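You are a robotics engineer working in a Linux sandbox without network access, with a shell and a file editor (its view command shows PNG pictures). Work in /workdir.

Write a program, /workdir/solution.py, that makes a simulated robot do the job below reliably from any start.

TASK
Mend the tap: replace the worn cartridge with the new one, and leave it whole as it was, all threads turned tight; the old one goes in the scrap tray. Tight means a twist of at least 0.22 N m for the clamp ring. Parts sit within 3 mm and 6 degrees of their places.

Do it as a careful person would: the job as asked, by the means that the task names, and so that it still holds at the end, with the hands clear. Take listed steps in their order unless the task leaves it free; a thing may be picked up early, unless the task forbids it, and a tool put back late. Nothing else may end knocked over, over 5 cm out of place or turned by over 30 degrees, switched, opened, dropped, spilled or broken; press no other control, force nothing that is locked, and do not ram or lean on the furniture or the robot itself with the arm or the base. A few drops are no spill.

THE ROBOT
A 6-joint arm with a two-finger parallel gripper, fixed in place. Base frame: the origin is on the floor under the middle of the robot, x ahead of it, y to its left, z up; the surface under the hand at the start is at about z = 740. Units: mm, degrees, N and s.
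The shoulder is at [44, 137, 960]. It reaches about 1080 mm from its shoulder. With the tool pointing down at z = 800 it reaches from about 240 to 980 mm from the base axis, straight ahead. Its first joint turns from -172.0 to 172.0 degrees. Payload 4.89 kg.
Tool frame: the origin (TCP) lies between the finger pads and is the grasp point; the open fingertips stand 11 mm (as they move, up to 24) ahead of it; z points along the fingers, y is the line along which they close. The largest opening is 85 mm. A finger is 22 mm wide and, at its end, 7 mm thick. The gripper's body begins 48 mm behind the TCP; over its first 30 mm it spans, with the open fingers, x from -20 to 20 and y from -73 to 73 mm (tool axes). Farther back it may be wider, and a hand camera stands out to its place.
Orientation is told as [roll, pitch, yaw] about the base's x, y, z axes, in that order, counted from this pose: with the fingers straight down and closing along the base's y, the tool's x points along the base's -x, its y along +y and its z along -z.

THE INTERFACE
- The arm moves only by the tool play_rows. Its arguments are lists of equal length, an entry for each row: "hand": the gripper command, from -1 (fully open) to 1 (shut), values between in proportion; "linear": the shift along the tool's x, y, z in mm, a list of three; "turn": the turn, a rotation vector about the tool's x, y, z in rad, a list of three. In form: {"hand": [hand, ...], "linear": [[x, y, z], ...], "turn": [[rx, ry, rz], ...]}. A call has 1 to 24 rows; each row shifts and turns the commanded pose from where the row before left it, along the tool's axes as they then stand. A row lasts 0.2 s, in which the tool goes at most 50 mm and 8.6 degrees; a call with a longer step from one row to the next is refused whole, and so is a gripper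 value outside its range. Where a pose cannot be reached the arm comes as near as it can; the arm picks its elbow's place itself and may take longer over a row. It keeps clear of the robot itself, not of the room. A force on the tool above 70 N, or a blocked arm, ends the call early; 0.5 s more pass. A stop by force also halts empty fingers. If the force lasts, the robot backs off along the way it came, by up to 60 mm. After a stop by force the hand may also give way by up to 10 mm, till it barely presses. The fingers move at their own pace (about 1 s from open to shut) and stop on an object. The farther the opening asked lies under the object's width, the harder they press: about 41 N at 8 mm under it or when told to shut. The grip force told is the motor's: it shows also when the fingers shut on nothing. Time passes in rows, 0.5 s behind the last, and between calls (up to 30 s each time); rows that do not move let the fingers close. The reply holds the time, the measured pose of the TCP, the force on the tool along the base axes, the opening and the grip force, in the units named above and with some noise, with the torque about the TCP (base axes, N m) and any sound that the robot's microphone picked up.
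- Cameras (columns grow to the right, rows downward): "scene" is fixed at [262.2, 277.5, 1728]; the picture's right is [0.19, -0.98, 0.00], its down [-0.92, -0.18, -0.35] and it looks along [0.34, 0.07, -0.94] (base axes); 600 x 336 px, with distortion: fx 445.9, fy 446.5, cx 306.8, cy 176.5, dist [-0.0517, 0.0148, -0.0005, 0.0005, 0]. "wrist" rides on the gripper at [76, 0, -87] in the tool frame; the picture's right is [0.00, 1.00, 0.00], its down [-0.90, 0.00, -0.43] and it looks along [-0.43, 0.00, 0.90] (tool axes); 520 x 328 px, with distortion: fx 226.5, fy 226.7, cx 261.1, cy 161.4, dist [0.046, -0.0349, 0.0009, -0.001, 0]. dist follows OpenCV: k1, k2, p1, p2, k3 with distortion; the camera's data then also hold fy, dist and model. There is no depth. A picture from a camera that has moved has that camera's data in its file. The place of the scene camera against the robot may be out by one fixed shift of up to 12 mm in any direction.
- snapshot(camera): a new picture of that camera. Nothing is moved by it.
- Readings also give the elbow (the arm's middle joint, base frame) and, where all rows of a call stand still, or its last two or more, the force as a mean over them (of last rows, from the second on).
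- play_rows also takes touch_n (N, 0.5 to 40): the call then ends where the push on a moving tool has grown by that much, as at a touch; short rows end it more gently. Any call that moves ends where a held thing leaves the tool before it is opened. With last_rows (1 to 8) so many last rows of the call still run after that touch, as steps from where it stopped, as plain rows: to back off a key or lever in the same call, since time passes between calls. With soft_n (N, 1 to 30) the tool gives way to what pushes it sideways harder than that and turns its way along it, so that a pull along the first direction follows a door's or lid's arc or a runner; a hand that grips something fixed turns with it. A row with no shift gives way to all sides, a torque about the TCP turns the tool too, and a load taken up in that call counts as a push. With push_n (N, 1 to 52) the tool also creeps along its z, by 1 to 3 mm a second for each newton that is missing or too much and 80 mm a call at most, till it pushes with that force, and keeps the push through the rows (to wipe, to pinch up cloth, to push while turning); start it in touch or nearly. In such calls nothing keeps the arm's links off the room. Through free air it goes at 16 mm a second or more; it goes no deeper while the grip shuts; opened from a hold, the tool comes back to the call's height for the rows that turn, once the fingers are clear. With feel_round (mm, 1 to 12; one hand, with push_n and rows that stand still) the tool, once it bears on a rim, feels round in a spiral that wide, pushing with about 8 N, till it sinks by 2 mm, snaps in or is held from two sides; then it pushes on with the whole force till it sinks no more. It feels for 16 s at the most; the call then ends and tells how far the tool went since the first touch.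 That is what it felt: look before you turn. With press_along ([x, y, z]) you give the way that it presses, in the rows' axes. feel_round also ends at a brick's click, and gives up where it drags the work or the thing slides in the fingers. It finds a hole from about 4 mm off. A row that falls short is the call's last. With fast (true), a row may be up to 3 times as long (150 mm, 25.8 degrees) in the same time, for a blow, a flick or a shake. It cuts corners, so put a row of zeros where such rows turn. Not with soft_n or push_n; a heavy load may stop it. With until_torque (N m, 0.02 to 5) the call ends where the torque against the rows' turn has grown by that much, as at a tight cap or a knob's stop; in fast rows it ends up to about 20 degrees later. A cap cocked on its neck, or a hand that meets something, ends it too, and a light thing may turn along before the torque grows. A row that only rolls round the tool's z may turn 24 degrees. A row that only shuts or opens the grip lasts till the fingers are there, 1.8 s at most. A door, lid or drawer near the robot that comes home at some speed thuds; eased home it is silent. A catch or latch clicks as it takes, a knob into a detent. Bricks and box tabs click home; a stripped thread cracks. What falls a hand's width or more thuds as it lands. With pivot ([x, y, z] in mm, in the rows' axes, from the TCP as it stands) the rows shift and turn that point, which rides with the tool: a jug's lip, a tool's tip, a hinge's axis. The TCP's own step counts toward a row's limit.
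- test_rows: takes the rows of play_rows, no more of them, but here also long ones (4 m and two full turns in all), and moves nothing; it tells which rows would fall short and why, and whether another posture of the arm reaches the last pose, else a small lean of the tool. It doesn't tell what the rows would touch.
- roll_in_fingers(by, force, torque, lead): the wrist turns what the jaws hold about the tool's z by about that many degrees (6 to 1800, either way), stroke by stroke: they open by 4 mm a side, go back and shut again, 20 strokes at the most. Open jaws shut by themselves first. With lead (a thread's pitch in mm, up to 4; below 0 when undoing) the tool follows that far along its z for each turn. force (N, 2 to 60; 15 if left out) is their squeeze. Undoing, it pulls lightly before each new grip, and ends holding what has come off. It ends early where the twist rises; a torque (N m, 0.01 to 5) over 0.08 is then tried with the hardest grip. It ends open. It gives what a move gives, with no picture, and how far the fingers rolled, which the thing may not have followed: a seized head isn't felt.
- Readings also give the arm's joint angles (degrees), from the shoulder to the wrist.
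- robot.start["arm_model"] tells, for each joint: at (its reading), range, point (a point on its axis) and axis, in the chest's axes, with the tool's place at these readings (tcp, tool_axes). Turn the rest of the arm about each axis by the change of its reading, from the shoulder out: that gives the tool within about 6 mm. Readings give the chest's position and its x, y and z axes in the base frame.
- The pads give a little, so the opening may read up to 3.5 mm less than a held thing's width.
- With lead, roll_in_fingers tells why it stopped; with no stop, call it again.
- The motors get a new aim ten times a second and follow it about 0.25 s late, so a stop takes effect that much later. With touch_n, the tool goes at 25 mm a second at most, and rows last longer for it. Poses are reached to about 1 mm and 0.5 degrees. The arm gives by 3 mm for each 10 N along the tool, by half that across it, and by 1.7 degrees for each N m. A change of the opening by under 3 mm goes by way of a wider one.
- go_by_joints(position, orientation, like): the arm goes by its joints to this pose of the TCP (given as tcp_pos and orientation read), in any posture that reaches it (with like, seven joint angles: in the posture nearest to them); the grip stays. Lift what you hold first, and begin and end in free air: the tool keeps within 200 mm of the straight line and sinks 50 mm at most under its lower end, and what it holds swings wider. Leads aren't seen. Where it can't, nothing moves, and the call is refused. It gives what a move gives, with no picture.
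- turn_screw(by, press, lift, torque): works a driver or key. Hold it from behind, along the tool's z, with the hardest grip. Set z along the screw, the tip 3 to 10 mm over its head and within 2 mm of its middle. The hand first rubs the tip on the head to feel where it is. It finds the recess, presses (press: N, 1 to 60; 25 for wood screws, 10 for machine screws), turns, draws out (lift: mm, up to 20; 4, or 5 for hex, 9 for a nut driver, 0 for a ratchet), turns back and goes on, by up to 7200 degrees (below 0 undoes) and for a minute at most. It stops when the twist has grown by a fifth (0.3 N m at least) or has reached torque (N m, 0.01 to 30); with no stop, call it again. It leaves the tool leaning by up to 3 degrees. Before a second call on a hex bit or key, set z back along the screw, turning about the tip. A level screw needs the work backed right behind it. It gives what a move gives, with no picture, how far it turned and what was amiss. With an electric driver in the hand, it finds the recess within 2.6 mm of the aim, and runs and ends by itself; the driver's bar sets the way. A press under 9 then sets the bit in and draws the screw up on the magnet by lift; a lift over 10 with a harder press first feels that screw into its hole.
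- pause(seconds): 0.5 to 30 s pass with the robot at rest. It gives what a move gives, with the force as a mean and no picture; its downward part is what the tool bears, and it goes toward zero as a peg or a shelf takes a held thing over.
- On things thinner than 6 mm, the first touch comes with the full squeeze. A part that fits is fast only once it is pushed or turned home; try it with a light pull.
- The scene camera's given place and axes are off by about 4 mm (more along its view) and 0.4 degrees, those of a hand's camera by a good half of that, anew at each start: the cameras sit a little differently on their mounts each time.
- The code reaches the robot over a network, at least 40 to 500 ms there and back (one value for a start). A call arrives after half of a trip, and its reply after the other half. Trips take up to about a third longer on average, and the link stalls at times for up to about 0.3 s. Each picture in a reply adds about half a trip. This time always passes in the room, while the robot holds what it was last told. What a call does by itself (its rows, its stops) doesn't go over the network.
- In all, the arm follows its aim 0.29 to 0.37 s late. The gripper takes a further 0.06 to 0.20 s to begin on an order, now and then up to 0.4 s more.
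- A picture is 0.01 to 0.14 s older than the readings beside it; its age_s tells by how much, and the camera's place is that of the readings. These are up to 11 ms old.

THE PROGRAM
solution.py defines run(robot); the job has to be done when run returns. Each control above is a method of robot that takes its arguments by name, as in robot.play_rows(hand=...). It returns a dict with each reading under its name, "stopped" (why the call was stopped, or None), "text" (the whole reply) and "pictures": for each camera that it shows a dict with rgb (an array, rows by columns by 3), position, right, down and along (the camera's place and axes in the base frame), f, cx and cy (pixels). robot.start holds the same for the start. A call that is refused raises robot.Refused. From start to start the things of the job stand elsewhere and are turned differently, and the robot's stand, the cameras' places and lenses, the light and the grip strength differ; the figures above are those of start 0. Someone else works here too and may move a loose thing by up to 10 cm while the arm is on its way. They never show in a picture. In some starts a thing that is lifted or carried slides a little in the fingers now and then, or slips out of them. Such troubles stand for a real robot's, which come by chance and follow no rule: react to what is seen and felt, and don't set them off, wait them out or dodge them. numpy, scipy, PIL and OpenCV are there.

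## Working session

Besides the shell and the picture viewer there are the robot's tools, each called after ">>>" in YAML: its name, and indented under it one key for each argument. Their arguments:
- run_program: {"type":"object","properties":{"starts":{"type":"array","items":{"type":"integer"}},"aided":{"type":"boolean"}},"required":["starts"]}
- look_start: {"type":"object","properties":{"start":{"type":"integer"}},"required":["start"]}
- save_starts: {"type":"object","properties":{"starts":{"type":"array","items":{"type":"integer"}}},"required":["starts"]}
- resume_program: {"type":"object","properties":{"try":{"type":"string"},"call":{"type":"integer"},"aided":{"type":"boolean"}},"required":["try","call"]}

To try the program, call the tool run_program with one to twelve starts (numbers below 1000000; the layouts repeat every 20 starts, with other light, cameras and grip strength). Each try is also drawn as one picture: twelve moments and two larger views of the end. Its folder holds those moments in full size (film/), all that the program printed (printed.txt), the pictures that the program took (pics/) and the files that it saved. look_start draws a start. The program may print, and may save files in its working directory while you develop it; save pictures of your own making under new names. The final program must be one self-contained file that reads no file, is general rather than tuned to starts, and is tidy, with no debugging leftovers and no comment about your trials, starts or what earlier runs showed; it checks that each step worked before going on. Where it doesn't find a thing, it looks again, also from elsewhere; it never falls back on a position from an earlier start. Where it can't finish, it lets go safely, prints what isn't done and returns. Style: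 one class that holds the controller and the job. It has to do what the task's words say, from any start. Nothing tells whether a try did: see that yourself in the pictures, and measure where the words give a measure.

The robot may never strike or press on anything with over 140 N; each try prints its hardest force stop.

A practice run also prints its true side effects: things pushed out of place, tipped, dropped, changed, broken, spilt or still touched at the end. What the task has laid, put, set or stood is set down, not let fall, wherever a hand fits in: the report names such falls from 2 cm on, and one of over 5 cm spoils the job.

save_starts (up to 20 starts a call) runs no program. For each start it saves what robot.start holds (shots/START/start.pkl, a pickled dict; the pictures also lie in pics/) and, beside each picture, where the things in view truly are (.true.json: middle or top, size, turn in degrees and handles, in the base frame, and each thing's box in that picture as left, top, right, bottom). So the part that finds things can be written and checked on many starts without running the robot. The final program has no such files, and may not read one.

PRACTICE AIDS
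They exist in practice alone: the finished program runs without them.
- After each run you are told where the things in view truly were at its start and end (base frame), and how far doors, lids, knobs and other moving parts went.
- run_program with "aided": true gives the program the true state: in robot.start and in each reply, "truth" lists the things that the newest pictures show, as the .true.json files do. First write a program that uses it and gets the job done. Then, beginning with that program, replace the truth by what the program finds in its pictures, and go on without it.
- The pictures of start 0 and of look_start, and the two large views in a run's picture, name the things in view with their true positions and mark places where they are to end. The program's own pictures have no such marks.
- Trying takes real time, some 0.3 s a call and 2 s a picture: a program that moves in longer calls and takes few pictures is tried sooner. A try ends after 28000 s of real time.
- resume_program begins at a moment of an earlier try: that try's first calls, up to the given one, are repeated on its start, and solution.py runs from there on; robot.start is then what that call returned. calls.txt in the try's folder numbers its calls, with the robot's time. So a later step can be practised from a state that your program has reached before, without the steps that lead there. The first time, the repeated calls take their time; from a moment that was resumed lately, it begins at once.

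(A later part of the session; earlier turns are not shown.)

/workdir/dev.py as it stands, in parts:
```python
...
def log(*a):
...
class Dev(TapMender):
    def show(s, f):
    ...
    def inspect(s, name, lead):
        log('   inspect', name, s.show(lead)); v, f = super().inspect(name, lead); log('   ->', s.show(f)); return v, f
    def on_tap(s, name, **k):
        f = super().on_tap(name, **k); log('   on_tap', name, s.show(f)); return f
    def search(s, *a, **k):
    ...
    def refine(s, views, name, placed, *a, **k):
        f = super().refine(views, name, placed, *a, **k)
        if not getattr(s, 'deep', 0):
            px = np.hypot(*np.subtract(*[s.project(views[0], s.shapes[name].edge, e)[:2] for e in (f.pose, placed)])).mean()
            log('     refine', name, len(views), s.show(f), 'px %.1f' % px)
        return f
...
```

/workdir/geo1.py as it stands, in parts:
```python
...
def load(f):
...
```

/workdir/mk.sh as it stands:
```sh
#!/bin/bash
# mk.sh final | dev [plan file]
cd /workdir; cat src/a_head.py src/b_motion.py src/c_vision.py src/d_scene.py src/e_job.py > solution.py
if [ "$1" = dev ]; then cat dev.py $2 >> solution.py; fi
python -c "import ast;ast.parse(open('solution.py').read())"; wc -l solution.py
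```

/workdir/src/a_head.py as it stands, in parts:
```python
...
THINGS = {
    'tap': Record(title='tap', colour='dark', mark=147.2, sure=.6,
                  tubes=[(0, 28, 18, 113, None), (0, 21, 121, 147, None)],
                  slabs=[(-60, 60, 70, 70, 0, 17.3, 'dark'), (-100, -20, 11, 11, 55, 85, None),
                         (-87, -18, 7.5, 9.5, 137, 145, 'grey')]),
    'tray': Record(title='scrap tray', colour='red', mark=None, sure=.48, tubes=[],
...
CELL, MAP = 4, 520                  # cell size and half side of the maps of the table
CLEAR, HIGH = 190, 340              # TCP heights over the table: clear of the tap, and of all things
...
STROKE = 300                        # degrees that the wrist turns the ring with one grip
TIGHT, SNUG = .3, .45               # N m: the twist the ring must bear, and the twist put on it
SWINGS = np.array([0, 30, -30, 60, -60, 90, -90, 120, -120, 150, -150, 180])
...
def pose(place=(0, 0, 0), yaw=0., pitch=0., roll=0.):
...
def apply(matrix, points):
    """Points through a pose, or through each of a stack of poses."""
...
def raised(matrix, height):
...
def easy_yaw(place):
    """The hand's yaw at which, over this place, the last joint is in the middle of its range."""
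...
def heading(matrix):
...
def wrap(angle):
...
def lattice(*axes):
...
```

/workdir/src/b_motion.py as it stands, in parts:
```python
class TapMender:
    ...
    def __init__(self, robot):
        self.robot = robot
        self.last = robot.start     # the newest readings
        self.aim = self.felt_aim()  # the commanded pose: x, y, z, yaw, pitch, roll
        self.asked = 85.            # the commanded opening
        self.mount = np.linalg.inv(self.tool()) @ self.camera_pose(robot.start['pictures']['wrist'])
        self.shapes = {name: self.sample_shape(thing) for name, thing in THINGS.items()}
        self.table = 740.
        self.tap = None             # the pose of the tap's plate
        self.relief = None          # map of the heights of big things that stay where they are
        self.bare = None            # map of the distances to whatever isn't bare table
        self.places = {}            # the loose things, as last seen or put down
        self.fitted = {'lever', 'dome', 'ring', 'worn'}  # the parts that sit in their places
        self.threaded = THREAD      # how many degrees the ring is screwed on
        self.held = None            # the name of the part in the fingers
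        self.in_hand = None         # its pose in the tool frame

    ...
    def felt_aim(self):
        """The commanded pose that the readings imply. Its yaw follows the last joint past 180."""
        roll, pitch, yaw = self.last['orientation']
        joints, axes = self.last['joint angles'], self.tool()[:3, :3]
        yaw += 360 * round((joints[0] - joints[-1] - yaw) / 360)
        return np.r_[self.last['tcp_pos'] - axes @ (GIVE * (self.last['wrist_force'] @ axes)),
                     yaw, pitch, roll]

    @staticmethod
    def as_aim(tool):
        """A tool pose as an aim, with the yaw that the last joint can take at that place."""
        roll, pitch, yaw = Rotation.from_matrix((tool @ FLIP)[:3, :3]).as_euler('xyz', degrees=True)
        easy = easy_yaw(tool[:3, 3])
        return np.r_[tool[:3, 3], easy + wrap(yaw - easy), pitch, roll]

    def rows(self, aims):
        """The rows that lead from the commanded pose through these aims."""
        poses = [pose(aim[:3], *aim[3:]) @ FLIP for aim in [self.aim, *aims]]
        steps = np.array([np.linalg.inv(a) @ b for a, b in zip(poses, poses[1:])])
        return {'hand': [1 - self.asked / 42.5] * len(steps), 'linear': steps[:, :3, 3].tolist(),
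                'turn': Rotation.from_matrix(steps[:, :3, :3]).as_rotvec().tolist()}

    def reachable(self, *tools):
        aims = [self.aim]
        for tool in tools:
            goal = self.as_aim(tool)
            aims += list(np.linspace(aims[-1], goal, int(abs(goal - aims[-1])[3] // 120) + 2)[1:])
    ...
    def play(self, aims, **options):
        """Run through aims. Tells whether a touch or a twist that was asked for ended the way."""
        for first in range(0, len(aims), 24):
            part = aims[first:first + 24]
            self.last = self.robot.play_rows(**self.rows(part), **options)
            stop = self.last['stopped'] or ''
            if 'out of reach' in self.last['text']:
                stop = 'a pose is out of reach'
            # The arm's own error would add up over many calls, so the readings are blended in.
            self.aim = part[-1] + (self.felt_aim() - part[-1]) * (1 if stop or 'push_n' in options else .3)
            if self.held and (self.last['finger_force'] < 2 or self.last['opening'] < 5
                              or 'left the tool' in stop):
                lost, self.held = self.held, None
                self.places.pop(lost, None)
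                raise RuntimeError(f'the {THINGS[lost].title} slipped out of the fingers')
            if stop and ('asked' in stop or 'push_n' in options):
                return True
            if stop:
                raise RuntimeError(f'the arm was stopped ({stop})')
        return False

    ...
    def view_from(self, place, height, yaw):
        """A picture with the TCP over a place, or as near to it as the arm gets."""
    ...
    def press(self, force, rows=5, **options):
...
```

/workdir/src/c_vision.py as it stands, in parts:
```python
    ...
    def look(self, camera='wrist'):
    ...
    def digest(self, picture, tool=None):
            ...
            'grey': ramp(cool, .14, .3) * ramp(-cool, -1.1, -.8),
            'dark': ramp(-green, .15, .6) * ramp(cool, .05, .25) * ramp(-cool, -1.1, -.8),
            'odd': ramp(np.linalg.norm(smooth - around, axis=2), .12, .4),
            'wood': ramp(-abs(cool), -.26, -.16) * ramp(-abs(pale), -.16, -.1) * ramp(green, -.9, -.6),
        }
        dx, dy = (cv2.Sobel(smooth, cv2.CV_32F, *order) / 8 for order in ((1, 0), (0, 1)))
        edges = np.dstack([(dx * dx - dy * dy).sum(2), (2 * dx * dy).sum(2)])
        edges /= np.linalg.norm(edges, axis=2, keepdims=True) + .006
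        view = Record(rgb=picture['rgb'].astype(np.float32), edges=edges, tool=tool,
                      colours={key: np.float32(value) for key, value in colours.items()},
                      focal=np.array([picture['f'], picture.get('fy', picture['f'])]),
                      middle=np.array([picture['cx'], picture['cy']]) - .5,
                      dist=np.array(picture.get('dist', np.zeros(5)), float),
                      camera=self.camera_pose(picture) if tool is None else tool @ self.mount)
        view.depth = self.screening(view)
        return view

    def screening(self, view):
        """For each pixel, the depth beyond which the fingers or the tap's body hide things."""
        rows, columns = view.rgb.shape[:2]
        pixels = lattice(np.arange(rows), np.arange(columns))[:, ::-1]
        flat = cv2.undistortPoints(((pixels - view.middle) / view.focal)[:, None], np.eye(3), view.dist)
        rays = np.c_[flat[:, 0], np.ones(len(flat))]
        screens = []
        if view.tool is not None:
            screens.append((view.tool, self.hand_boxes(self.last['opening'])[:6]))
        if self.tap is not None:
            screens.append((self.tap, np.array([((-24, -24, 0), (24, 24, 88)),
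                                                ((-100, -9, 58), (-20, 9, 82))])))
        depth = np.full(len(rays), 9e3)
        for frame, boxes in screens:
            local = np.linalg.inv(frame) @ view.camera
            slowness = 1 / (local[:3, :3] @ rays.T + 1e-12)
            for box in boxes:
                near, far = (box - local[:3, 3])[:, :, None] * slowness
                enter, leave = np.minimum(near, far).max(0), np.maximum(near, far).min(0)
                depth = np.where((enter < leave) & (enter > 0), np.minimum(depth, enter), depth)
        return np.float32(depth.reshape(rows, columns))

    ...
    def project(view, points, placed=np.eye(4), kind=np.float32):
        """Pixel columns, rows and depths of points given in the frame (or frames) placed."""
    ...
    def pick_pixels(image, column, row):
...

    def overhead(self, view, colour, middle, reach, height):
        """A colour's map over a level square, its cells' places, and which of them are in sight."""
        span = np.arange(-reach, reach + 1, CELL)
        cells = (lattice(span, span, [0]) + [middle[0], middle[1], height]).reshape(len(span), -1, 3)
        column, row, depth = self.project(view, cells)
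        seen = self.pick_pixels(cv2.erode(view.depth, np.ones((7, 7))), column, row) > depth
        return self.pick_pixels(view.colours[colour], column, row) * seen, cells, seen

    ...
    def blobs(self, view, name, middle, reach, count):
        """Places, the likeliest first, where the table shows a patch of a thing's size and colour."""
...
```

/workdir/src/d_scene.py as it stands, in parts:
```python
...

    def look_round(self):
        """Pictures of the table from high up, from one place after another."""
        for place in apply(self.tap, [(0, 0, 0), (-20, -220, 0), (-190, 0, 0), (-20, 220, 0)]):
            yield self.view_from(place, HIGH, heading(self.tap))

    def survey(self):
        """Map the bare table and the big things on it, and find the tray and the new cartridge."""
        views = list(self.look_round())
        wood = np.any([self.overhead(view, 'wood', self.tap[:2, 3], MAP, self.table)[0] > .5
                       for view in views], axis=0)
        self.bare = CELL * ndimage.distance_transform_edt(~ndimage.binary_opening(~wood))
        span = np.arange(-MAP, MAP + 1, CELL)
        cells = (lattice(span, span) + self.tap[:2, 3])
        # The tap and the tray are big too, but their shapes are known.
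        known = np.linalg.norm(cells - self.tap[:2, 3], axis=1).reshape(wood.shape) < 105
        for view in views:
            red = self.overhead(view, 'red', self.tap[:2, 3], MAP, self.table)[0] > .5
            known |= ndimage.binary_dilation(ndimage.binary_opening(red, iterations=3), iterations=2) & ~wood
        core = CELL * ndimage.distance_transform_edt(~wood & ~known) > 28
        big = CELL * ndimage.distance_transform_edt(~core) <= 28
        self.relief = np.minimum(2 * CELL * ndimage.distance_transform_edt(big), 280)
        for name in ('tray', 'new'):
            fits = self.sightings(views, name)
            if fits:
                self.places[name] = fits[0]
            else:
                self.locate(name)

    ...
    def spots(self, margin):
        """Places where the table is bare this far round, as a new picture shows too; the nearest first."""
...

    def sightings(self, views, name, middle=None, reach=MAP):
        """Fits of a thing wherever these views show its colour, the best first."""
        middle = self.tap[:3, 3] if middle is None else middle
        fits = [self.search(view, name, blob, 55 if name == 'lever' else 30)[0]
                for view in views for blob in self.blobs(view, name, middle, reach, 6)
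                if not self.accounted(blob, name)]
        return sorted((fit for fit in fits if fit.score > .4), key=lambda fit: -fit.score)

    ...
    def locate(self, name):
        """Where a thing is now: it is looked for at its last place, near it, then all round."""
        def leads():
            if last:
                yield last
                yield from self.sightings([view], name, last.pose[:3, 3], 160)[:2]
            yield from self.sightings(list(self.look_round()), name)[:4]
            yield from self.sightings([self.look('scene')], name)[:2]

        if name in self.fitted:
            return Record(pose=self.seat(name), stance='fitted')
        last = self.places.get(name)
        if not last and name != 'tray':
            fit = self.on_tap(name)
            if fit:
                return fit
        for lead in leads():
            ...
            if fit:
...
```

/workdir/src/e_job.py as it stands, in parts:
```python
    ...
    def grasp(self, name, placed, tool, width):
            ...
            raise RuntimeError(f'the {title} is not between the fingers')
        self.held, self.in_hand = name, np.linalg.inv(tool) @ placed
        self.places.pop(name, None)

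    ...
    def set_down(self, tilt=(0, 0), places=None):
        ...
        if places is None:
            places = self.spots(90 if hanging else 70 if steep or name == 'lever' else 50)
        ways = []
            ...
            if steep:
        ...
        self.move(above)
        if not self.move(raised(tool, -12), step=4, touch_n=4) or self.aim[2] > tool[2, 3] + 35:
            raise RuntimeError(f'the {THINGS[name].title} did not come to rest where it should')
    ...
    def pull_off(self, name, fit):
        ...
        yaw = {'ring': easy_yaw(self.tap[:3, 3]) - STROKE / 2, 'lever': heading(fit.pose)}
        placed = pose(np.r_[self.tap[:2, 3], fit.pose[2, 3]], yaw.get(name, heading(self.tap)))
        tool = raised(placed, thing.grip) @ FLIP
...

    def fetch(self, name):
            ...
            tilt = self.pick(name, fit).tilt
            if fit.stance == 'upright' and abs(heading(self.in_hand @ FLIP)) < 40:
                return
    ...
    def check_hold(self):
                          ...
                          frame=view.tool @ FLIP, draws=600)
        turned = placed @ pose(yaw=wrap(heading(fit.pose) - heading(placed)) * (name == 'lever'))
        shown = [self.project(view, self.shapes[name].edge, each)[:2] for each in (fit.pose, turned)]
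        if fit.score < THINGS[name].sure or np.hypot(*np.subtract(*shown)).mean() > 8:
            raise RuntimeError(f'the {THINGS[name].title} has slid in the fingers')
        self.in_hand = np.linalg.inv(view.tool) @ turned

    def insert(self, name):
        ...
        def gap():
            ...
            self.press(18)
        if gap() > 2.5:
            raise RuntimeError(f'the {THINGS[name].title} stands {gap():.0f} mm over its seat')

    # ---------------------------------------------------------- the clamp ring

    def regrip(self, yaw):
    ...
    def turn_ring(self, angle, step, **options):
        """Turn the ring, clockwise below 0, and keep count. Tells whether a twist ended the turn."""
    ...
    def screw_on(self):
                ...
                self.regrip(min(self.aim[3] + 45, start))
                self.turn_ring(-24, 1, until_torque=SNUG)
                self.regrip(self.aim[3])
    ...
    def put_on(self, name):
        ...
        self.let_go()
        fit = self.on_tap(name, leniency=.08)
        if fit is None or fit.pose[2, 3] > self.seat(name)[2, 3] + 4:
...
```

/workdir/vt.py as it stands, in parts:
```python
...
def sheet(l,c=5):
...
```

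```bash
cd /workdir; cat > lg.sh <<'E'
#!/bin/bash
# lg.sh log from to : compact view
sed -n "/$2/,/$3/p" $1/log.txt | grep -vE '^ +(File|raise|self\.|steps|return|\^|~|if |for |view|fit|tilt|f =|v,|log|try|hover|i =)|^Traceback|^$' | grep -E "${4:-.}" | sed -E "s/\('(new ca|worn c|clamp |dome c|tap le)'/(\1/g" | cut -c1-${5:-170}
E
chmod +x lg.sh; ./lg.sh runs/017_start1 "Done: fit the dome" "end t" "^ {0,5}[a-zA-Z>-]|heard|stopped" 200; grep -h "picture" runs/017_start1/log.txt | tail -22 | sed -E "s/.*picture ([0-9]+).*\('tap le', ([^)]*)\).*/\1 \2/" | cut -c1-60 | tr '\n' ';'
```

```text
>>>> Done: fit the dome cover.
  locate lever
   inspect lever upright 0.71 [-140.1   59.7    0. ] yaw -29.7 tilt 0
     search lever upright 0.76 [-140.2   60.6    0. ] yaw -29.0 tilt 0
   -> upright 0.76 [-140.2   60.6    0. ] yaw -29.0 tilt 0
  located lever upright 0.76 [-140.2   60.6    0. ] yaw -29.0 tilt 0
    choose 0 of 6 room 27
     refine lever 1  0.02 [-135.5   68.7    0. ] yaw -29.0 tilt 0 px 14.5
>>>> Trying to fit the lever: the lever is not where it was seen.
RuntimeError: the lever is not where it was seen
  locate lever
   inspect lever upright 0.76 [-140.2   60.6    0. ] yaw -29.0 tilt 0
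     search lever upright 0.02 [-131.1   76.6    0. ] yaw -26.9 tilt 0
     search lever over 0.52 [-107.2  134.6   25.5] yaw -43.7 tilt 180 | lying 0.51 [-119.5  119.8   21. ] yaw -41.4 tilt 90 | upright 0.24 [-89.2  61.7   0. ] yaw -179.5 tilt 0
     refine lever 2  0.58 [-110.   138.1   24.9] yaw -38.7 tilt 162 px 4.4
     refine lever 2  0.52 [-119.4  118.6   18.9] yaw -37.9 tilt 81 px 2.5
     refine lever 2  0.27 [-81.6  59.8  -3.5] yaw -178.6 tilt 1 px 3.9
   -> over 0.58 [-110.   138.1   24.9] yaw -38.7 tilt 162
  located lever over 0.58 [-110.   138.1   24.9] yaw -38.7 tilt 162
    choose 1 of 7 room 40
     refine lever 1  0.55 [-109.7  137.3   24.9] yaw -38.7 tilt 162 px 1.2
    choose 0 of 150 room 36
>>>> Trying to fit the lever: the lever did not come to rest where it should.
RuntimeError: the lever did not come to rest where it should
    choose 0 of 150 room 36
      #262 7 {'touch_n': 5} t 505.4 [-79.3 140.6  26. ] [0.3, 0.0, 0.5] F [0.0, 0.6, -0.6] Tz -0.03 w 42.0 9.4 ['stopped in row 3: TOUCH']
  locate lever
     refine lever 1  0.25 [  0.   -0.  112.7] yaw 11.0 tilt 0 px 11.0
     refine lever 1  0.55 [-13.2  -1.7 128.2] yaw -7.8 tilt 19 px 25.4
     refine lever 1  0.51 [  1.2  -4.4 109.2] yaw 0.4 tilt 26 px 32.5
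     refine lever 1  0.38 [  5.   -5.6 104.7] yaw -66.8 tilt 27 px 21.0
     refine lever 1  0.38 [ -8.3  -2.6 128.7] yaw 62.8 tilt 30 px 20.9
     refine lever 1  0.37 [-22.4  -0.4 130.2] yaw -61.3 tilt 6 px 27.3
     refine lever 1  0.46 [ -8.4   0.8 129.3] yaw 92.7 tilt 30 px 18.1
     refine lever 1  0.46 [-10.6  -3.2 128.1] yaw -85.4 tilt 25 px 25.8
     refine lever 1  0.47 [-13.4  -2.7 127.4] yaw 125.6 tilt 17 px 15.9
     refine lever 1  0.56 [ -8.9  -3.  128.2] yaw -126.9 tilt 29 px 13.5
     refine lever 1  0.43 [-10.3  -3.5 128.2] yaw 145.6 tilt 25 px 17.2
     refine lever 1  0.51 [-12.6  -0.2 117.7] yaw -135.0 tilt 2 px 25.1
     refine lever 1  0.40 [ -9.9  -3.8 127. ] yaw 175.0 tilt 26 px 16.5
     refine lever 1  0.48 [-12.1  -1.4 137.5] yaw -3.3 tilt 22 px 26.1
     refine lever 1  0.43 [-11.3   2.9 126.8] yaw 85.6 tilt 22 px 38.8
     refine lever 1  0.39 [-11.3  -2.2 121. ] yaw -32.6 tilt 12 px 28.8
     refine lever 1  0.34 [ 10.  -30.5 158.1] yaw 148.8 tilt 116 px 81.0
     refine lever 1  0.38 [-12.3  -0.  117.4] yaw -61.3 tilt 2 px 27.5
     refine lever 1  0.28 [-12.3  -3.9 131. ] yaw 112.3 tilt 18 px 21.6
     refine lever 1  0.36 [-14.6  -1.1 116.6] yaw -114.8 tilt 21 px 28.9
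     refine lever 1  0.34 [-11.7  -2.1 136.5] yaw 119.8 tilt 19 px 18.4
     refine lever 1  0.40 [ -3.2  -3.8 129.7] yaw -123.3 tilt 27 px 15.5
     refine lever 1  0.48 [ -8.6  -2.  131.1] yaw 144.2 tilt 32 px 22.3
     refine lever 1  0.29 [ -1.4  -3.1 130.1] yaw -142.2 tilt 31 px 16.1
     refine lever 1  0.37 [ -5.   -1.7 128.3] yaw 161.6 tilt 36 px 25.8
     refine lever 1  0.56 [-14.5   0.4 124.1] yaw -5.3 tilt 8 px 41.7
     refine lever 1  0.31 [-24.2   1.2 159.7] yaw 23.9 tilt 26 px 55.7
     refine lever 1  0.29 [ 16.   14.3 195.2] yaw 16.9 tilt 27 px 82.6
     refine lever 1  0.15 [-11.6   8.   78.7] yaw 105.4 tilt 75 px 68.7
     refine lever 1  0.50 [  4.3   4.8 106.1] yaw -2.6 tilt 31 px 72.0
     refine lever 1  0.46 [ -8.6   0.7 128.9] yaw 92.6 tilt 30 px 40.9
     refine lever 1  0.32 [-24.5  28.3 104.1] yaw 53.6 tilt 93 px 90.2
     refine lever 1  0.31 [ -1.9   6.4 116.2] yaw 165.7 tilt 46 px 47.3
     refine lever 1  0.22 [-81.3  -8.7 230.6] yaw -16.1 tilt 92 px 210.7
     refine lever 1  0.20 [  2.3   5.6 154.9] yaw 148.2 tilt 7 px 11.4
     refine lever 1  0.32 [ 61.6 -12.8 174.3] yaw -64.3 tilt 22 px 86.0
     refine lever 1  0.26 [  4.9  -3.6 154.9] yaw -178.9 tilt 16 px 16.2
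   on_tap lever None
     search lever over 0.66 [210.  157.1  38.3] yaw -91.5 tilt 180 | lying 0.57 [245.8 219.8  40.8] yaw 60.2 tilt 90 | upright 0.52 [214.6 172.7   0. ] yaw -109.7 tilt 0
     search lever lying 0.60 [ 28.2 -56.9  39. ] yaw -17.0 tilt 90 | over 0.58 [ 29.1 -23.7  43.5] yaw -3.7 tilt 180 | upright 0.49 [ 28.9 -16.   18. ] yaw 2.7 tilt 0
     search lever lying 0.72 [-41.1 -10.1  39. ] yaw -179.4 tilt 90 | over 0.54 [-41.9 -31.1  43.5] yaw 168.3 tilt 180 | upright 0.52 [-42.1 -30.7  18. ] yaw 168.6 tilt 0
     search lever over 0.59 [29.3 24.2 43.5] yaw 3.1 tilt 180 | lying 0.59 [ 6.3  6.  39. ] yaw 11.7 tilt 90 | upright 0.42 [33.4 48.  18. ] yaw 34.5 tilt 0
     search lever over 0.61 [221.9 241.6  25.5] yaw 84.5 tilt 180 | lying 0.57 [203.9 237.   21. ] yaw 72.7 tilt 90 | upright 0.49 [218.6 239.9   0. ] yaw 78.4 tilt 0
     search lever lying 0.72 [-41.  -10.1  39. ] yaw -179.3 tilt 90 | over 0.52 [-41.   32.3  43.5] yaw -169.9 tilt 180 | upright 0.50 [-41.9 -30.5  18. ] yaw -174.1 tilt 0
     search lever over 0.58 [197.3 -12.   25.5] yaw -96.7 tilt 180 | lying 0.52 [189.8  34.3  21. ] yaw -103.2 tilt 90 | upright 0.52 [195.3 -10.2   0. ] yaw -90.0 tilt 0
     search lever lying 0.58 [-62.8 -27.1  39. ] yaw -91.4 tilt 90 | over 0.55 [-42.2 -57.   43.5] yaw 171.2 tilt 180 | upright 0.48 [-41.9 -58.   18. ] yaw 167.5 tilt 0
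     search lever lying 0.68 [ 193.3 -127.6   21. ] yaw -174.7 tilt 90 | over 0.51 [ 186.5 -133.    25.5] yaw 164.7 tilt 180 | upright 0.43 [ 185.9 -132.9    0. ] yaw 162.2 tilt 0
     search lever upright 0.69 [-79.1 140.4   0. ] yaw 3.4 tilt 0 | over 0.57 [-80.1 139.9  25.5] yaw -10.1 tilt 180 | lying 0.53 [-75.5 144.6  21. ] yaw -7.1 tilt 90
     search lever lying 0.57 [-42.1 -82.2  39. ] yaw 172.3 tilt 90 | over 0.55 [-42.2 -57.   43.5] yaw 171.2 tilt 180 | upright 0.48 [-41.9 -58.   18. ] yaw 167.5 tilt 0
     search lever lying 0.57 [ 30.6 -82.   39. ] yaw 7.9 tilt 90 | over 0.56 [ 26.9 -57.7  43.5] yaw 4.0 tilt 180 | upright 0.47 [ 25.6 -63.7  18. ] yaw 3.4 tilt 0
     search lever lying 0.56 [-16.  -30.4  39. ] yaw 165.9 tilt 90 | upright 0.50 [ 22.1 -45.5  18. ] yaw -34.9 tilt 0 | over 0.48 [ 24.1 -42.4  43.5] yaw -159.9 tilt 180
     search lever lying 0.52 [83.1  7.8 21. ] yaw -1.3 tilt 90 | over 0.49 [14.8 22.3 43.5] yaw 1.6 tilt 180 | upright 0.42 [12.6 23.2 18. ] yaw 1.2 tilt 0
     search lever lying 0.65 [-52.5  12.4  39. ] yaw 174.1 tilt 90 | over 0.51 [-46.3 -18.8  43.5] yaw -84.7 tilt 180 | upright 0.47 [-47.   32.5  18. ] yaw -174.7 tilt 0
     search lever upright 0.62 [-79.3 141.    0. ] yaw 3.8 tilt 0 | over 0.55 [-77.4 140.2  25.5] yaw -2.3 tilt 180 | lying 0.52 [-79.5 152.   21. ] yaw -0.5 tilt 90
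     search lever lying 0.65 [-53.5 -10.4  39. ] yaw -175.9 tilt 90 | over 0.48 [-51.6 -31.1  43.5] yaw -149.3 tilt 180 | upright 0.44 [-50.8 -21.3  18. ] yaw -81.1 tilt 0
     search lever lying 0.41 [-291.9    6.8   21. ] yaw 47.5 tilt 90 | over 0.35 [-315.7   11.3   25.5] yaw 52.8 tilt 180 | upright 0.28 [-314.5   11.7    1.9] yaw 55.3 tilt 0
     search lever lying 0.63 [-34.6  -7.8  39. ] yaw -88.1 tilt 90 | over 0.57 [-44.5 -16.7  43.5] yaw -84.2 tilt 180 | upright 0.46 [-46.3 -30.5  18. ] yaw -85.0 tilt 0
     search lever upright 0.77 [-77.  139.8   0. ] yaw 4.0 tilt 0 | over 0.70 [-77.8 139.1  25.5] yaw 5.9 tilt 180 | lying 0.67 [-93.2 129.2  21. ] yaw 14.2 tilt 90
     search lever lying 0.60 [-60.6  26.   39. ] yaw 93.0 tilt 90 | over 0.53 [-40.5  63.6  43.5] yaw -176.0 tilt 180 | upright 0.47 [ 1.  19.7 18. ] yaw 127.7 tilt 0
     search lever over 0.60 [209.4 132.4  25.5] yaw -97.9 tilt 180 | lying 0.56 [167.7 105.9  21. ] yaw -101.1 tilt 90 | upright 0.45 [207.8 154.3   0. ] yaw -91.9 tilt 0
     search lever lying 0.57 [30.5 81.9 39. ] yaw -7.5 tilt 90 | over 0.54 [26.5 56.4 43.5] yaw -8.8 tilt 180 | upright 0.47 [23. 59. 18.] yaw -11.7 tilt 0
     search lever lying 0.61 [226.9 -52.2  41. ] yaw 130.9 tilt 90 | over 0.55 [197.1  15.5  25.5] yaw 90.3 tilt 180 | upright 0.47 [195.7  13.8   0. ] yaw 80.4 tilt 0
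   inspect lever upright 0.77 [-77.  139.8   0. ] yaw 4.0 tilt 0
     search lever upright 0.70 [-78.1 140.6   0. ] yaw 3.9 tilt 0 | over 0.64 [-78.8 140.2  25.5] yaw 3.6 tilt 180 | lying 0.55 [-69.5 133.3  21. ] yaw 14.0 tilt 90
     refine lever 2  0.69 [-78.5 140.5  -3.1] yaw 3.6 tilt 4 px 0.9
     refine lever 2  0.60 [-76.8 140.8  22.5] yaw 3.7 tilt 170 px 1.3
     refine lever 2  0.50 [-72.1 123.9  20.9] yaw 6.9 tilt 104 px 6.3
   -> upright 0.69 [-78.5 140.5  -3.1] yaw 3.6 tilt 4
  located lever upright 0.69 [-78.5 140.5  -3.1] yaw 3.6 tilt 4
    choose 0 of 6 room 23
     refine lever 1  0.68 [-79.3 141.4  -3.1] yaw 3.6 tilt 4 px 1.8
     refine lever 1  0.74 [  3.5  -0.1 164.7] yaw -1.0 tilt 2 px 3.7
      #299 14 {'touch_n': 5} t 597.9 [ -2.5   0.8 153.5] [-2.0, -3.5, 1.1] F [-0.3, -0.6, -0.9] Tz -0.01 w 41.8 9.8 ['stopped in row 12: TOUCH']
      #302 3 {'push_n': 12, 'feel_round': 5} t 604.1 [ -3.4   0.7 141.7] [-1.2, -4.0, 0.8] F [-0.3, -0.9, 0.9] Tz -0.05 w 41.8 24.2 ['the tool went since the first touch: [0.0, -0.3, -4.5]', 'heard: s
     refine lever 1  0.71 [  0.  -0. 120.] yaw 0.3 tilt 0 px 0.7
   on_tap lever fitted 0.71 [  0.  -0. 120.] yaw 0.3 tilt 0
>>>> Done: fit the lever.
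>>>> The tap is mended.
end t 615.8 cpu 84 calls 310 pictures 47
27 [-169.4, 75.7, 12.0], -120.0, 0;28 [-169.4, 75.7, 12.0], -120.0, 0;29 [-169.4, 75.7, 12.0], -120.0, 0;30 [-169.4, 75.7, 12.0], -120.0, 0;31 [-169.4, 75.7, 12.0], -120.0, 0;32 [-133.1, 155.6, 12.0], -126.0, 0;33 [-133.1, 155.6, 12.0], -126.0, 0;34 [-133.1, 155.6, 12.0], -126.0, 0;35 [-133.1, 155.6, 12.0], -126.0, 0;36 [-134.1, 156.6, 176.0], -125.0, 0;37 [-111.1, 137.5, 174.0], -86.0, 0;38 [-111.1, 138.5, 12.0], -86.0, 0;39 [-111.1, 138.5, 12.0], -86.0, 0;40 [-111.1, 138.5, 12.0], -86.0, 0;41 [-111.1, 138.5, 12.0], -86.0, 0;42 [-111.1, 138.5, 12.0], -86.0, 0;43 [-111.1, 138.5, 12.0], -86.0, 0;44 [-111.1, 138.5, 12.0], -86.0, 0;45 [-111.1, 138.5, 12.0], -86.0, 0;46 [-32.7, 0.2, 178.0], -90.0, 4;47 [-33.7, -0.8, 133.0], -89.0, 0;end t 615.8 cpu 84 calls 310 pictures 47;
```

```bash
cd /workdir; for s in 2 3; do ./lg.sh runs/017_start$s "slipped out" "Done" "^ {0,4}[a-zA-Z>-]|heard|left" 150 | head -24; done; grep -h -B3 "slipped out of the fingers\.$" runs/017_start[23]/log.txt | cut -c1-250; grep -h threaded runs/017*/log.txt; for s in 0 1 2 3; do grep picture runs/017_start$s/log.txt | grep -o "('clamp ', [^)]*)" | awk -F', ' '{printf "%s@%s ", $5, $4}' | tr -d ']' | tr ' ' '\n' | uniq | tr '\n' ' '; echo; done; grep -h "end t" runs/017*/log.txt
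```

```text
>>>> Trying to take off the dome cover: the dome cover slipped out of the fingers.
RuntimeError: the dome cover slipped out of the fingers
  locate dome
   on_tap dome fitted 0.72 [ 0.  0. 80.] yaw 0.0 tilt 0
  located dome fitted 0.72 [ 0.  0. 80.] yaw 0.0 tilt 0
    choose 15 of 150 room 24
  locate dome
   inspect dome upright 0.00 [-99.7 -99.7  -1.4] yaw 30.0 tilt 0
   -> upright 0.80 [-101.  -100.4    0. ] yaw 30.0 tilt 0
  located dome upright 0.80 [-101.  -100.4    0. ] yaw 30.0 tilt 0
>>>> Done: take off the dome cover.
>>>> Trying to take off the lever: the lever slipped out of the fingers.
RuntimeError: the lever slipped out of the fingers
  locate lever
   on_tap lever None
   inspect lever upright 0.77 [-84.4 -67.8   0. ] yaw -157.8 tilt 0
   -> upright 0.76 [-83.4 -64.6  -2.6] yaw -158.9 tilt 8
  located lever upright 0.76 [-83.4 -64.6  -2.6] yaw -158.9 tilt 8
>>>> Done: take off the lever.
      #58 1  t 86.6 [  0.1  -0.2 112.8] [-0.3, 0.0, -0.3] F [-0.3, -0.1, 0.3] Tz 0.02 w 55.9 10.4 
      #59 6  t 88.6 [  0.4  -0.2 143.8] [-0.3, 0.0, -0.3] F [0.4, -0.2, -0.5] Tz 0.01 w 55.9 10.9 
      #60 5  t 90.7 [ -0.   -0.3 189.9] [-0.2, -0.1, -0.3] F [0.0, -1.2, -0.7] Tz 0.0 w 52.1 0.2 ['stopped in row 5: the held thing left the tool']
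>>>> Trying to take off the dome cover: the dome cover slipped out of the fingers.
--
    choose 22 of 150 room 28
      #45 9  t 58.0 [-140.5  -60.   189.4] [0.2, 0.1, 30.1] F [-0.1, -0.3, -0.8] Tz -0.01 w 42.1 20.6 
      #46 8  t 60.8 [-139.5  -60.7   67.8] [0.2, 0.1, 30.1] F [-0.1, -0.1, -0.4] Tz -0.04 w 38.0 0.1 ['stopped in row 8: the held thing left the tool']
>>>> Trying to take off the lever: the lever slipped out of the fingers.
  threaded 1101.2248
  threaded 1095.1168
  threaded 1117.55978
  threaded 1097.2222000000002
-90.0@95.7 33.0@175.7 -175.0@11.7 33.0@177.7 13.0@95.7 
-90.0@95.0 30.0@176.0 -142.0@11.0 29.0@176.0 12.0@95.0 
-90.0@95.5 30.0@176.5 -144.0@11.5 30.0@176.5 13.0@95.5 
-90.0@95.7 31.0@177.7 154.0@11.7 -31.0@175.7 -51.0@95.7 
end t 482.7 cpu 25 calls 278 pictures 38
end t 615.8 cpu 84 calls 310 pictures 47
end t 468.8 cpu 22 calls 265 pictures 35
end t 524.2 cpu 79 calls 297 pictures 43
```

```bash
cd /workdir; cat > t.py <<'E'
from vt import *
L=[]
for s in range(4):
    bare,relief,pl=pickle.load(open(f'runs/017_start{s}/map.pkl','rb'))
    im=np.dstack([np.clip(bare*2,0,255),np.clip(bare*2,0,255)*(bare>50),relief*.9+50*(relief>0)]).clip(0,255).astype(np.uint8)[::-1,::-1]
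    L.append(cv2.resize(im,(390,390),interpolation=cv2.INTER_NEAREST))
for i in (8,9,10,11):
    d=pickle.load(open(f'runs/017_start3/x_{i:03d}.pkl','rb')); L.append(np.pad(cv2.resize(d['pic']['rgb'][...,::-1],(390,246)),((0,144),(0,0),(0,0))))
sheet(L,4)
E
python t.py
```

```text
(no output)
```

View /workdir/v/a.png

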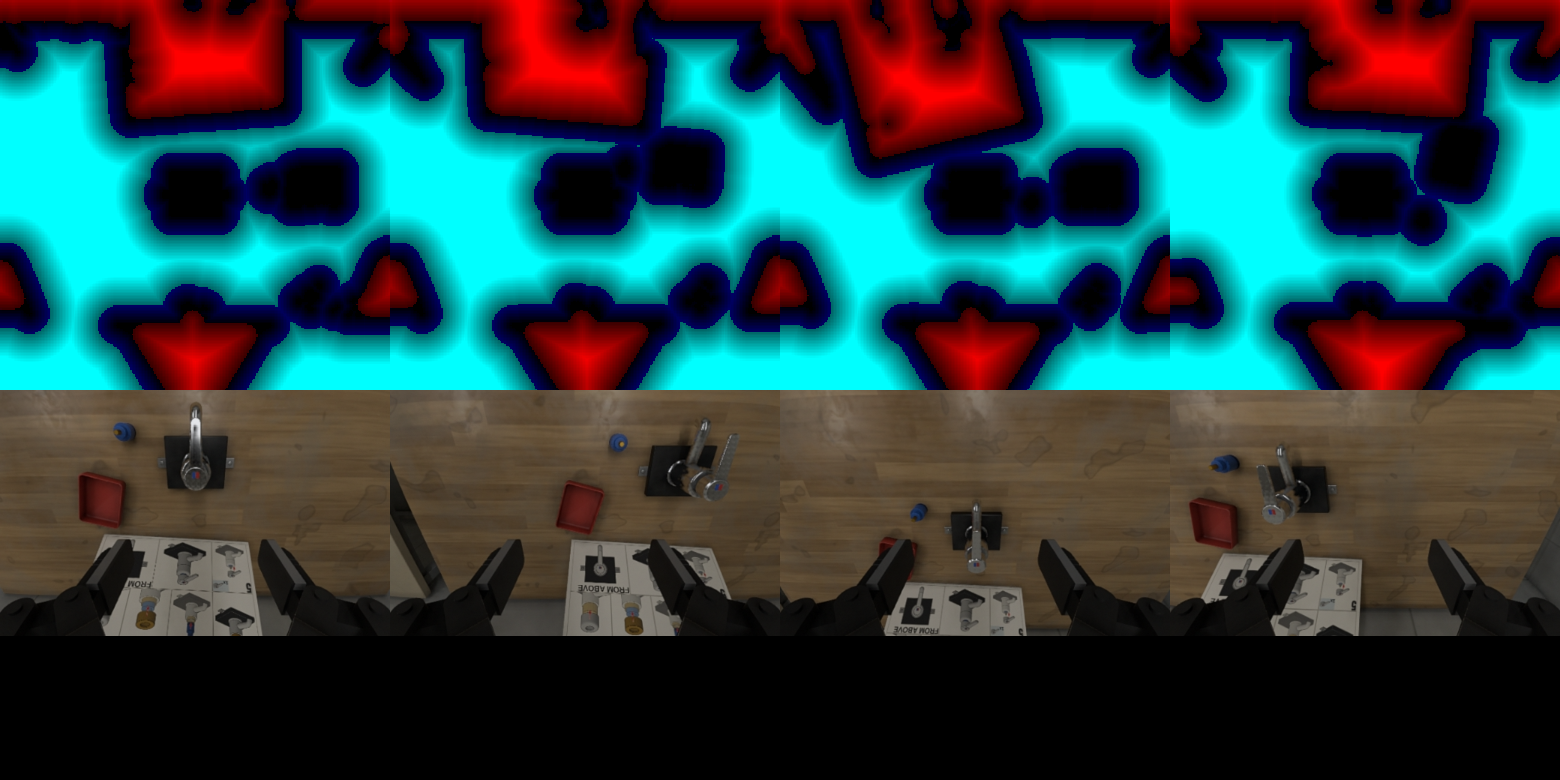

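```bash
cd /workdir; cat > ed.py <<'E'
def sub(f,a,b):
    f='src/'+{'a':'a_head','b':'b_motion','c':'c_vision','d':'d_scene','e':'e_job'}[f]+'.py'
    s=open(f).read(); assert s.count(a)==1,(f,s.count(a),a); open(f,'w').write(s.replace(a,b))
def between(f,a,b,new):
    f='src/'+{'a':'a_head','b':'b_motion','c':'c_vision','d':'d_scene','e':'e_job'}[f]+'.py'
    s=open(f).read(); assert s.count(a)==1,(f,a); i=s.index(a); j=s.index(b,i) if b else len(s); open(f,'w').write(s[:i]+new+s[j:])
E
python - <<'E'
from ed import *
sub('b',"        self.relief = None ","        self.first_views = []       # the table as it was before anything was moved\n        self.relief = None ")
sub('b',"        self.in_hand = None ","        self.snapped = False        # whether a snap was heard since a part was last gripped\n        self.in_hand = None ")
sub('b',"            stop = self.last['stopped'] or ''\n","            self.snapped |= 'heard: snap' in self.last['text']\n            stop = self.last['stopped'] or ''\n")
sub('c',"edges=edges, tool=tool,","smooth=smooth, edges=edges, tool=tool,")
sub('c',"""np.array([((-24, -24, 0), (24, 24, 88)),
                                                ((-100, -9, 58), (-20, 9, 82))])""","""np.array([((-22, -22, 0), (22, 22, 88)), ((-29, -29, 24), (29, 29, 72)),
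                                                ((-108, -13, 52), (-30, 13, 86))])""")
sub('c',"    def overhead(self,",'''    @staticmethod
    def keep_news(view, earlier):
        """Blank out of a view all that an earlier one from the same place showed too."""
        block = np.ones((5, 5))
        change = np.maximum(view.smooth - cv2.dilate(earlier.smooth, block),
                            cv2.erode(earlier.smooth, block) - view.smooth).max(2)
        news = cv2.dilate(np.float32(cv2.blur(change.clip(0, .3), (3, 3)) > .12), np.ones((11, 11)))
        view.edges *= news[..., None]
        view.colours = {key: shade * news for key, shade in view.colours.items()}

    def overhead(self,''')
between('d',"    def look_round","        wood = np.any",'''    def look_round(self):
        """Pictures of the table from high up, from one place after another."""
        places = [(0, 0, 0), (-20, -220, 0), (-250, -130, 0), (-250, 130, 0), (-20, 220, 0)]
        return [self.view_from(place, HIGH, heading(self.tap)) for place in apply(self.tap, places)]

    def survey(self):
        """Map the bare table and the big things on it, and find the tray and the new cartridge."""
        views = self.first_views = self.look_round()
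''')
between('d',"    def on_tap",None,'''    def doubt(self, views, name, placed):
        """What to take off a lever's likeness if its mark shows and shouldn't, or the other way round."""
        if name != 'lever':
            return 0
        shows, facing = False, []
        for view in views:
            column, row, _ = self.project(view, lattice(*[np.arange(-21, 22, 2)] * 2, [24])[None], placed)
            shows |= min(self.pick_pixels(view.colours[colour], column, row).max()
                         for colour in ('red', 'blue')) > .2
            eye = view.camera[:3, 3] - placed[:3, 3]
            facing.append(eye @ placed[:3, 2] / np.linalg.norm(eye))
        return .15 * (max(facing) < 0 if shows else max(facing) > .6)

    def on_tap(self, name, askew=False):
        """Look at the tap from above. Gives the best fit of a part in its seat, or else askew over it."""
        view = self.view_from(self.tap[:3, 3], CLEAR, heading(self.tap))
        seat, turn = self.seat(name), name == 'lever'
        fits = [self.refine([view], name, seat, [0, 0, 2, 0, 0, 3 * turn], frame=self.tap)]
        if askew:
            fits += [self.refine([view], name, raised(seat, height) @ pose(yaw=yaw),
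                                 [3, 3, 5, 8, 8, 12 * turn], frame=self.tap, draws=600)
                     for height in (3, 15, 30) for yaw in SWINGS[:12 if turn else 1]]
        for index, fit in enumerate(fits):
            off = apply(np.linalg.inv(seat) @ fit.pose, [[0, 0, THINGS[name].grip]])[0]
            possible = np.hypot(*off[:2]) < 16 and fit.pose[2, 3] > seat[2, 3] - 6
            fit.score = possible * (fit.score - self.doubt([view], name, fit.pose) - .06 * (index > 0))
            fit.stance = 'fitted'
        return max(fits, key=lambda fit: fit.score)

    def confirm(self, name, last):
        """The fit of a thing that still stands upright at its last place, or None."""
        place = np.r_[last.pose[:2, 3], self.table]
        view = self.view_from(place, CLEAR, heading(last.pose if name == 'lever' else self.tap))
        fit = self.search(view, name, place, 20, {'upright': [pose(yaw=heading(last.pose))]})[0]
        stayed = np.linalg.norm(fit.pose[:2, 3] - place[:2]) < 12
        return fit if stayed and fit.score - self.doubt([view], name, fit.pose) > THINGS[name].sure else None

    def inspect(self, name, lead):
        """Look at a lead from two sides. Gives the thing's fit, however it lies or leans, or None."""
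        place = np.r_[lead.pose[:2, 3], self.table]
        views = [self.view_from(place, CLEAR, heading(self.tap))]
        fits = self.search(views[0], name, place, 40)
        if fits[0].score < .4:
            return None
        aside = 110 if self.aim[3] < easy_yaw(place) else -110
        views.append(self.view_from(fits[0].pose[:3, 3], CLEAR, self.aim[3] + aside))
        fits += self.search(views[1], name, place, 40)
        rated = []
        for fit in fits:
            for spread, handicap in (([2, 2, 0, 0, 0, 3], 0), ([2, 2, 3, 6, 6, 4], .06)):
                better = self.refine(views, name, fit.pose, spread, draws=600)
                rated.append(Record(pose=better.pose, stance=fit.stance,
                                    score=better.score - handicap - self.doubt(views, name, better.pose)))
        fit = max(rated, key=lambda fit: fit.score)
        return fit if fit.score > THINGS[name].sure - .12 else None

    def leads(self, name, last):
        """Where a loose thing may be: at its last place, or wherever a look round shows its like."""
        if last and last.stance != 'upright':
            yield last
        views = self.look_round()
        if name not in ('tray', 'new'):
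            for view, earlier in zip(views, self.first_views):
                self.keep_news(view, earlier)
        yield from self.sightings(views, name)[:4]
        yield from self.sightings([self.look('scene')], name)[:2]

    def locate(self, name):
        """Where a thing is now, on the tap or off it."""
        if name in self.fitted:
            return Record(pose=self.seat(name), stance='fitted')
        last, perched, fit = self.places.pop(name, None), None, None
        if last and last.stance == 'upright':
            fit = self.confirm(name, last)
        if not last and name != 'tray':
            perched = self.on_tap(name, askew=True)
            if perched.score > THINGS[name].sure:
                return perched
        fit = fit or next(filter(None, (self.inspect(name, lead) for lead in self.leads(name, last))), None)
        if fit:
            self.places[name] = fit
            return fit
        if perched and perched.score > THINGS[name].sure - .18:
            return perched
        raise RuntimeError(f'the {THINGS[name].title} was not found')

''')
sub('d','''        return sorted((fit for fit in fits if fit.score > .4), key=lambda fit: -fit.score)''','''        distinct = []
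        for fit in sorted(fits, key=lambda fit: -fit.score):
            if fit.score > .35 and all(np.linalg.norm(fit.pose[:2, 3] - other.pose[:2, 3]) > 30
                                       for other in distinct):
                distinct.append(fit)
        return distinct''')
sub('d','''    def sightings(self, views, name, middle=None, reach=MAP):
        """Fits of a thing wherever these views show its colour, the best first."""
        middle = self.tap[:3, 3] if middle is None else middle
''','''    def sightings(self, views, name):
        """Fits of a thing at the places where these views show its colour, the best first."""
''')
sub('d',"self.blobs(view, name, middle, reach, 6)","self.blobs(view, name, self.tap[:3, 3], MAP, 6)")
sub('e',"        self.held, self.in_hand = name, np.linalg.inv(tool) @ placed\n","        self.held, self.in_hand, self.snapped = name, np.linalg.inv(tool) @ placed, False\n")
sub('e',"raised(tool, -12), step=4","raised(tool, -30), step=4")
sub('e',"self.spots(90 if hanging else 70 if steep or name == 'lever' else 50)","self.spots(90 if hanging else 75 if steep or name == 'lever' else 60)")
sub('e',"fit.pose[2, 3]], yaw.get","max(fit.pose[2, 3], self.seat(name)[2, 3])],\n                      yaw.get")
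sub('e',"if fit.stance == 'upright' and abs(","if fit.stance == 'upright' and fit.pose[2, 2] > .9999 and abs(")
between('e',"        turned = placed @","        self.in_hand = np.linalg.inv(view.tool)",'''        turned = placed @ pose(yaw=wrap(heading(fit.pose) - heading(placed)) * (name == 'lever'))
        # One picture tells little of depth, so the shift is judged in pixels.
        shown = [self.project(view, [[0, 0, THINGS[name].grip - 8]], each)[:2] for each in (fit.pose, turned)]
        if fit.score < THINGS[name].sure or np.hypot(*np.subtract(*shown)) > 7 or fit.pose[2, 2] < .985:
            raise RuntimeError(f'the {THINGS[name].title} has slid in the fingers')
''')
between('e',"        if gap() > 2.5:","\n    # ---------------------------------------------------------- the clamp",'''        loose = name in ('dome', 'lever') and not self.snapped
        if gap() < 7 and loose:
            self.press(26)
        if gap() > (1.2 if loose and not self.snapped else 2.5):
            raise RuntimeError(f'the {THINGS[name].title} stands {gap():.0f} mm over its seat')
''')
sub('e',"self.turn_ring(-24, 1, until_torque=SNUG)","self.turn_ring(-8, 1, until_torque=SNUG)")
sub('a',"TIGHT, SNUG = .3, .45               # N m: the twist the ring must bear, and the twist put on it","TIGHT, SNUG = .3, .7                # N m: the twist the ring must bear, and the most put on it")
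between('e',"        fit = self.on_tap(name, leniency","            raise",'''        fit = self.on_tap(name)
        if fit.score < THINGS[name].sure - .08 or fit.pose[2, 3] > self.seat(name)[2, 3] + 4.5:
''')
s=open('dev.py').read()
s=s.replace("v, f = super().inspect(name, lead); log('   ->', s.show(f)); return v, f","f = super().inspect(name, lead); log('   ->', s.show(f)); return f\n    def confirm(s, name, lead):\n        f = super().confirm(name, lead); log('   confirm', name, s.show(f)); return f\n    def doubt(s, *a):\n        d = super().doubt(*a)\n        if d: log('     doubt')\n        return d")
s=s.replace("px = np.hypot(*np.subtract(*[s.project(views[0], s.shapes[name].edge, e)[:2]","px = np.hypot(*np.subtract(*[s.project(views[0], [[0, 0, getattr(THINGS[name], 'grip', 8) - 8]], e)[:2]")
open('dev.py','w').write(s)
E
cat > p1.py <<'E'
def plan(p, m):
    """Drop parts on purpose, to try the recovery."""
    rng = np.random.default_rng(int(p.start['pictures']['scene']['f'] * 1000) + SEED)
    def off(m): return m.aim[2] > m.table + 170
    def chain(names):
        if names: return (names[0], off, chain(names[1:]))
    names = [n for n in ('lever', 'dome', 'ring', 'worn', 'new') if rng.random() < .5] or ['lever']
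    log('PLAN', names); p.drop = chain(names)
SEED = 0
E
./mk.sh dev p1.py
```

```text
1235 solution.py
```

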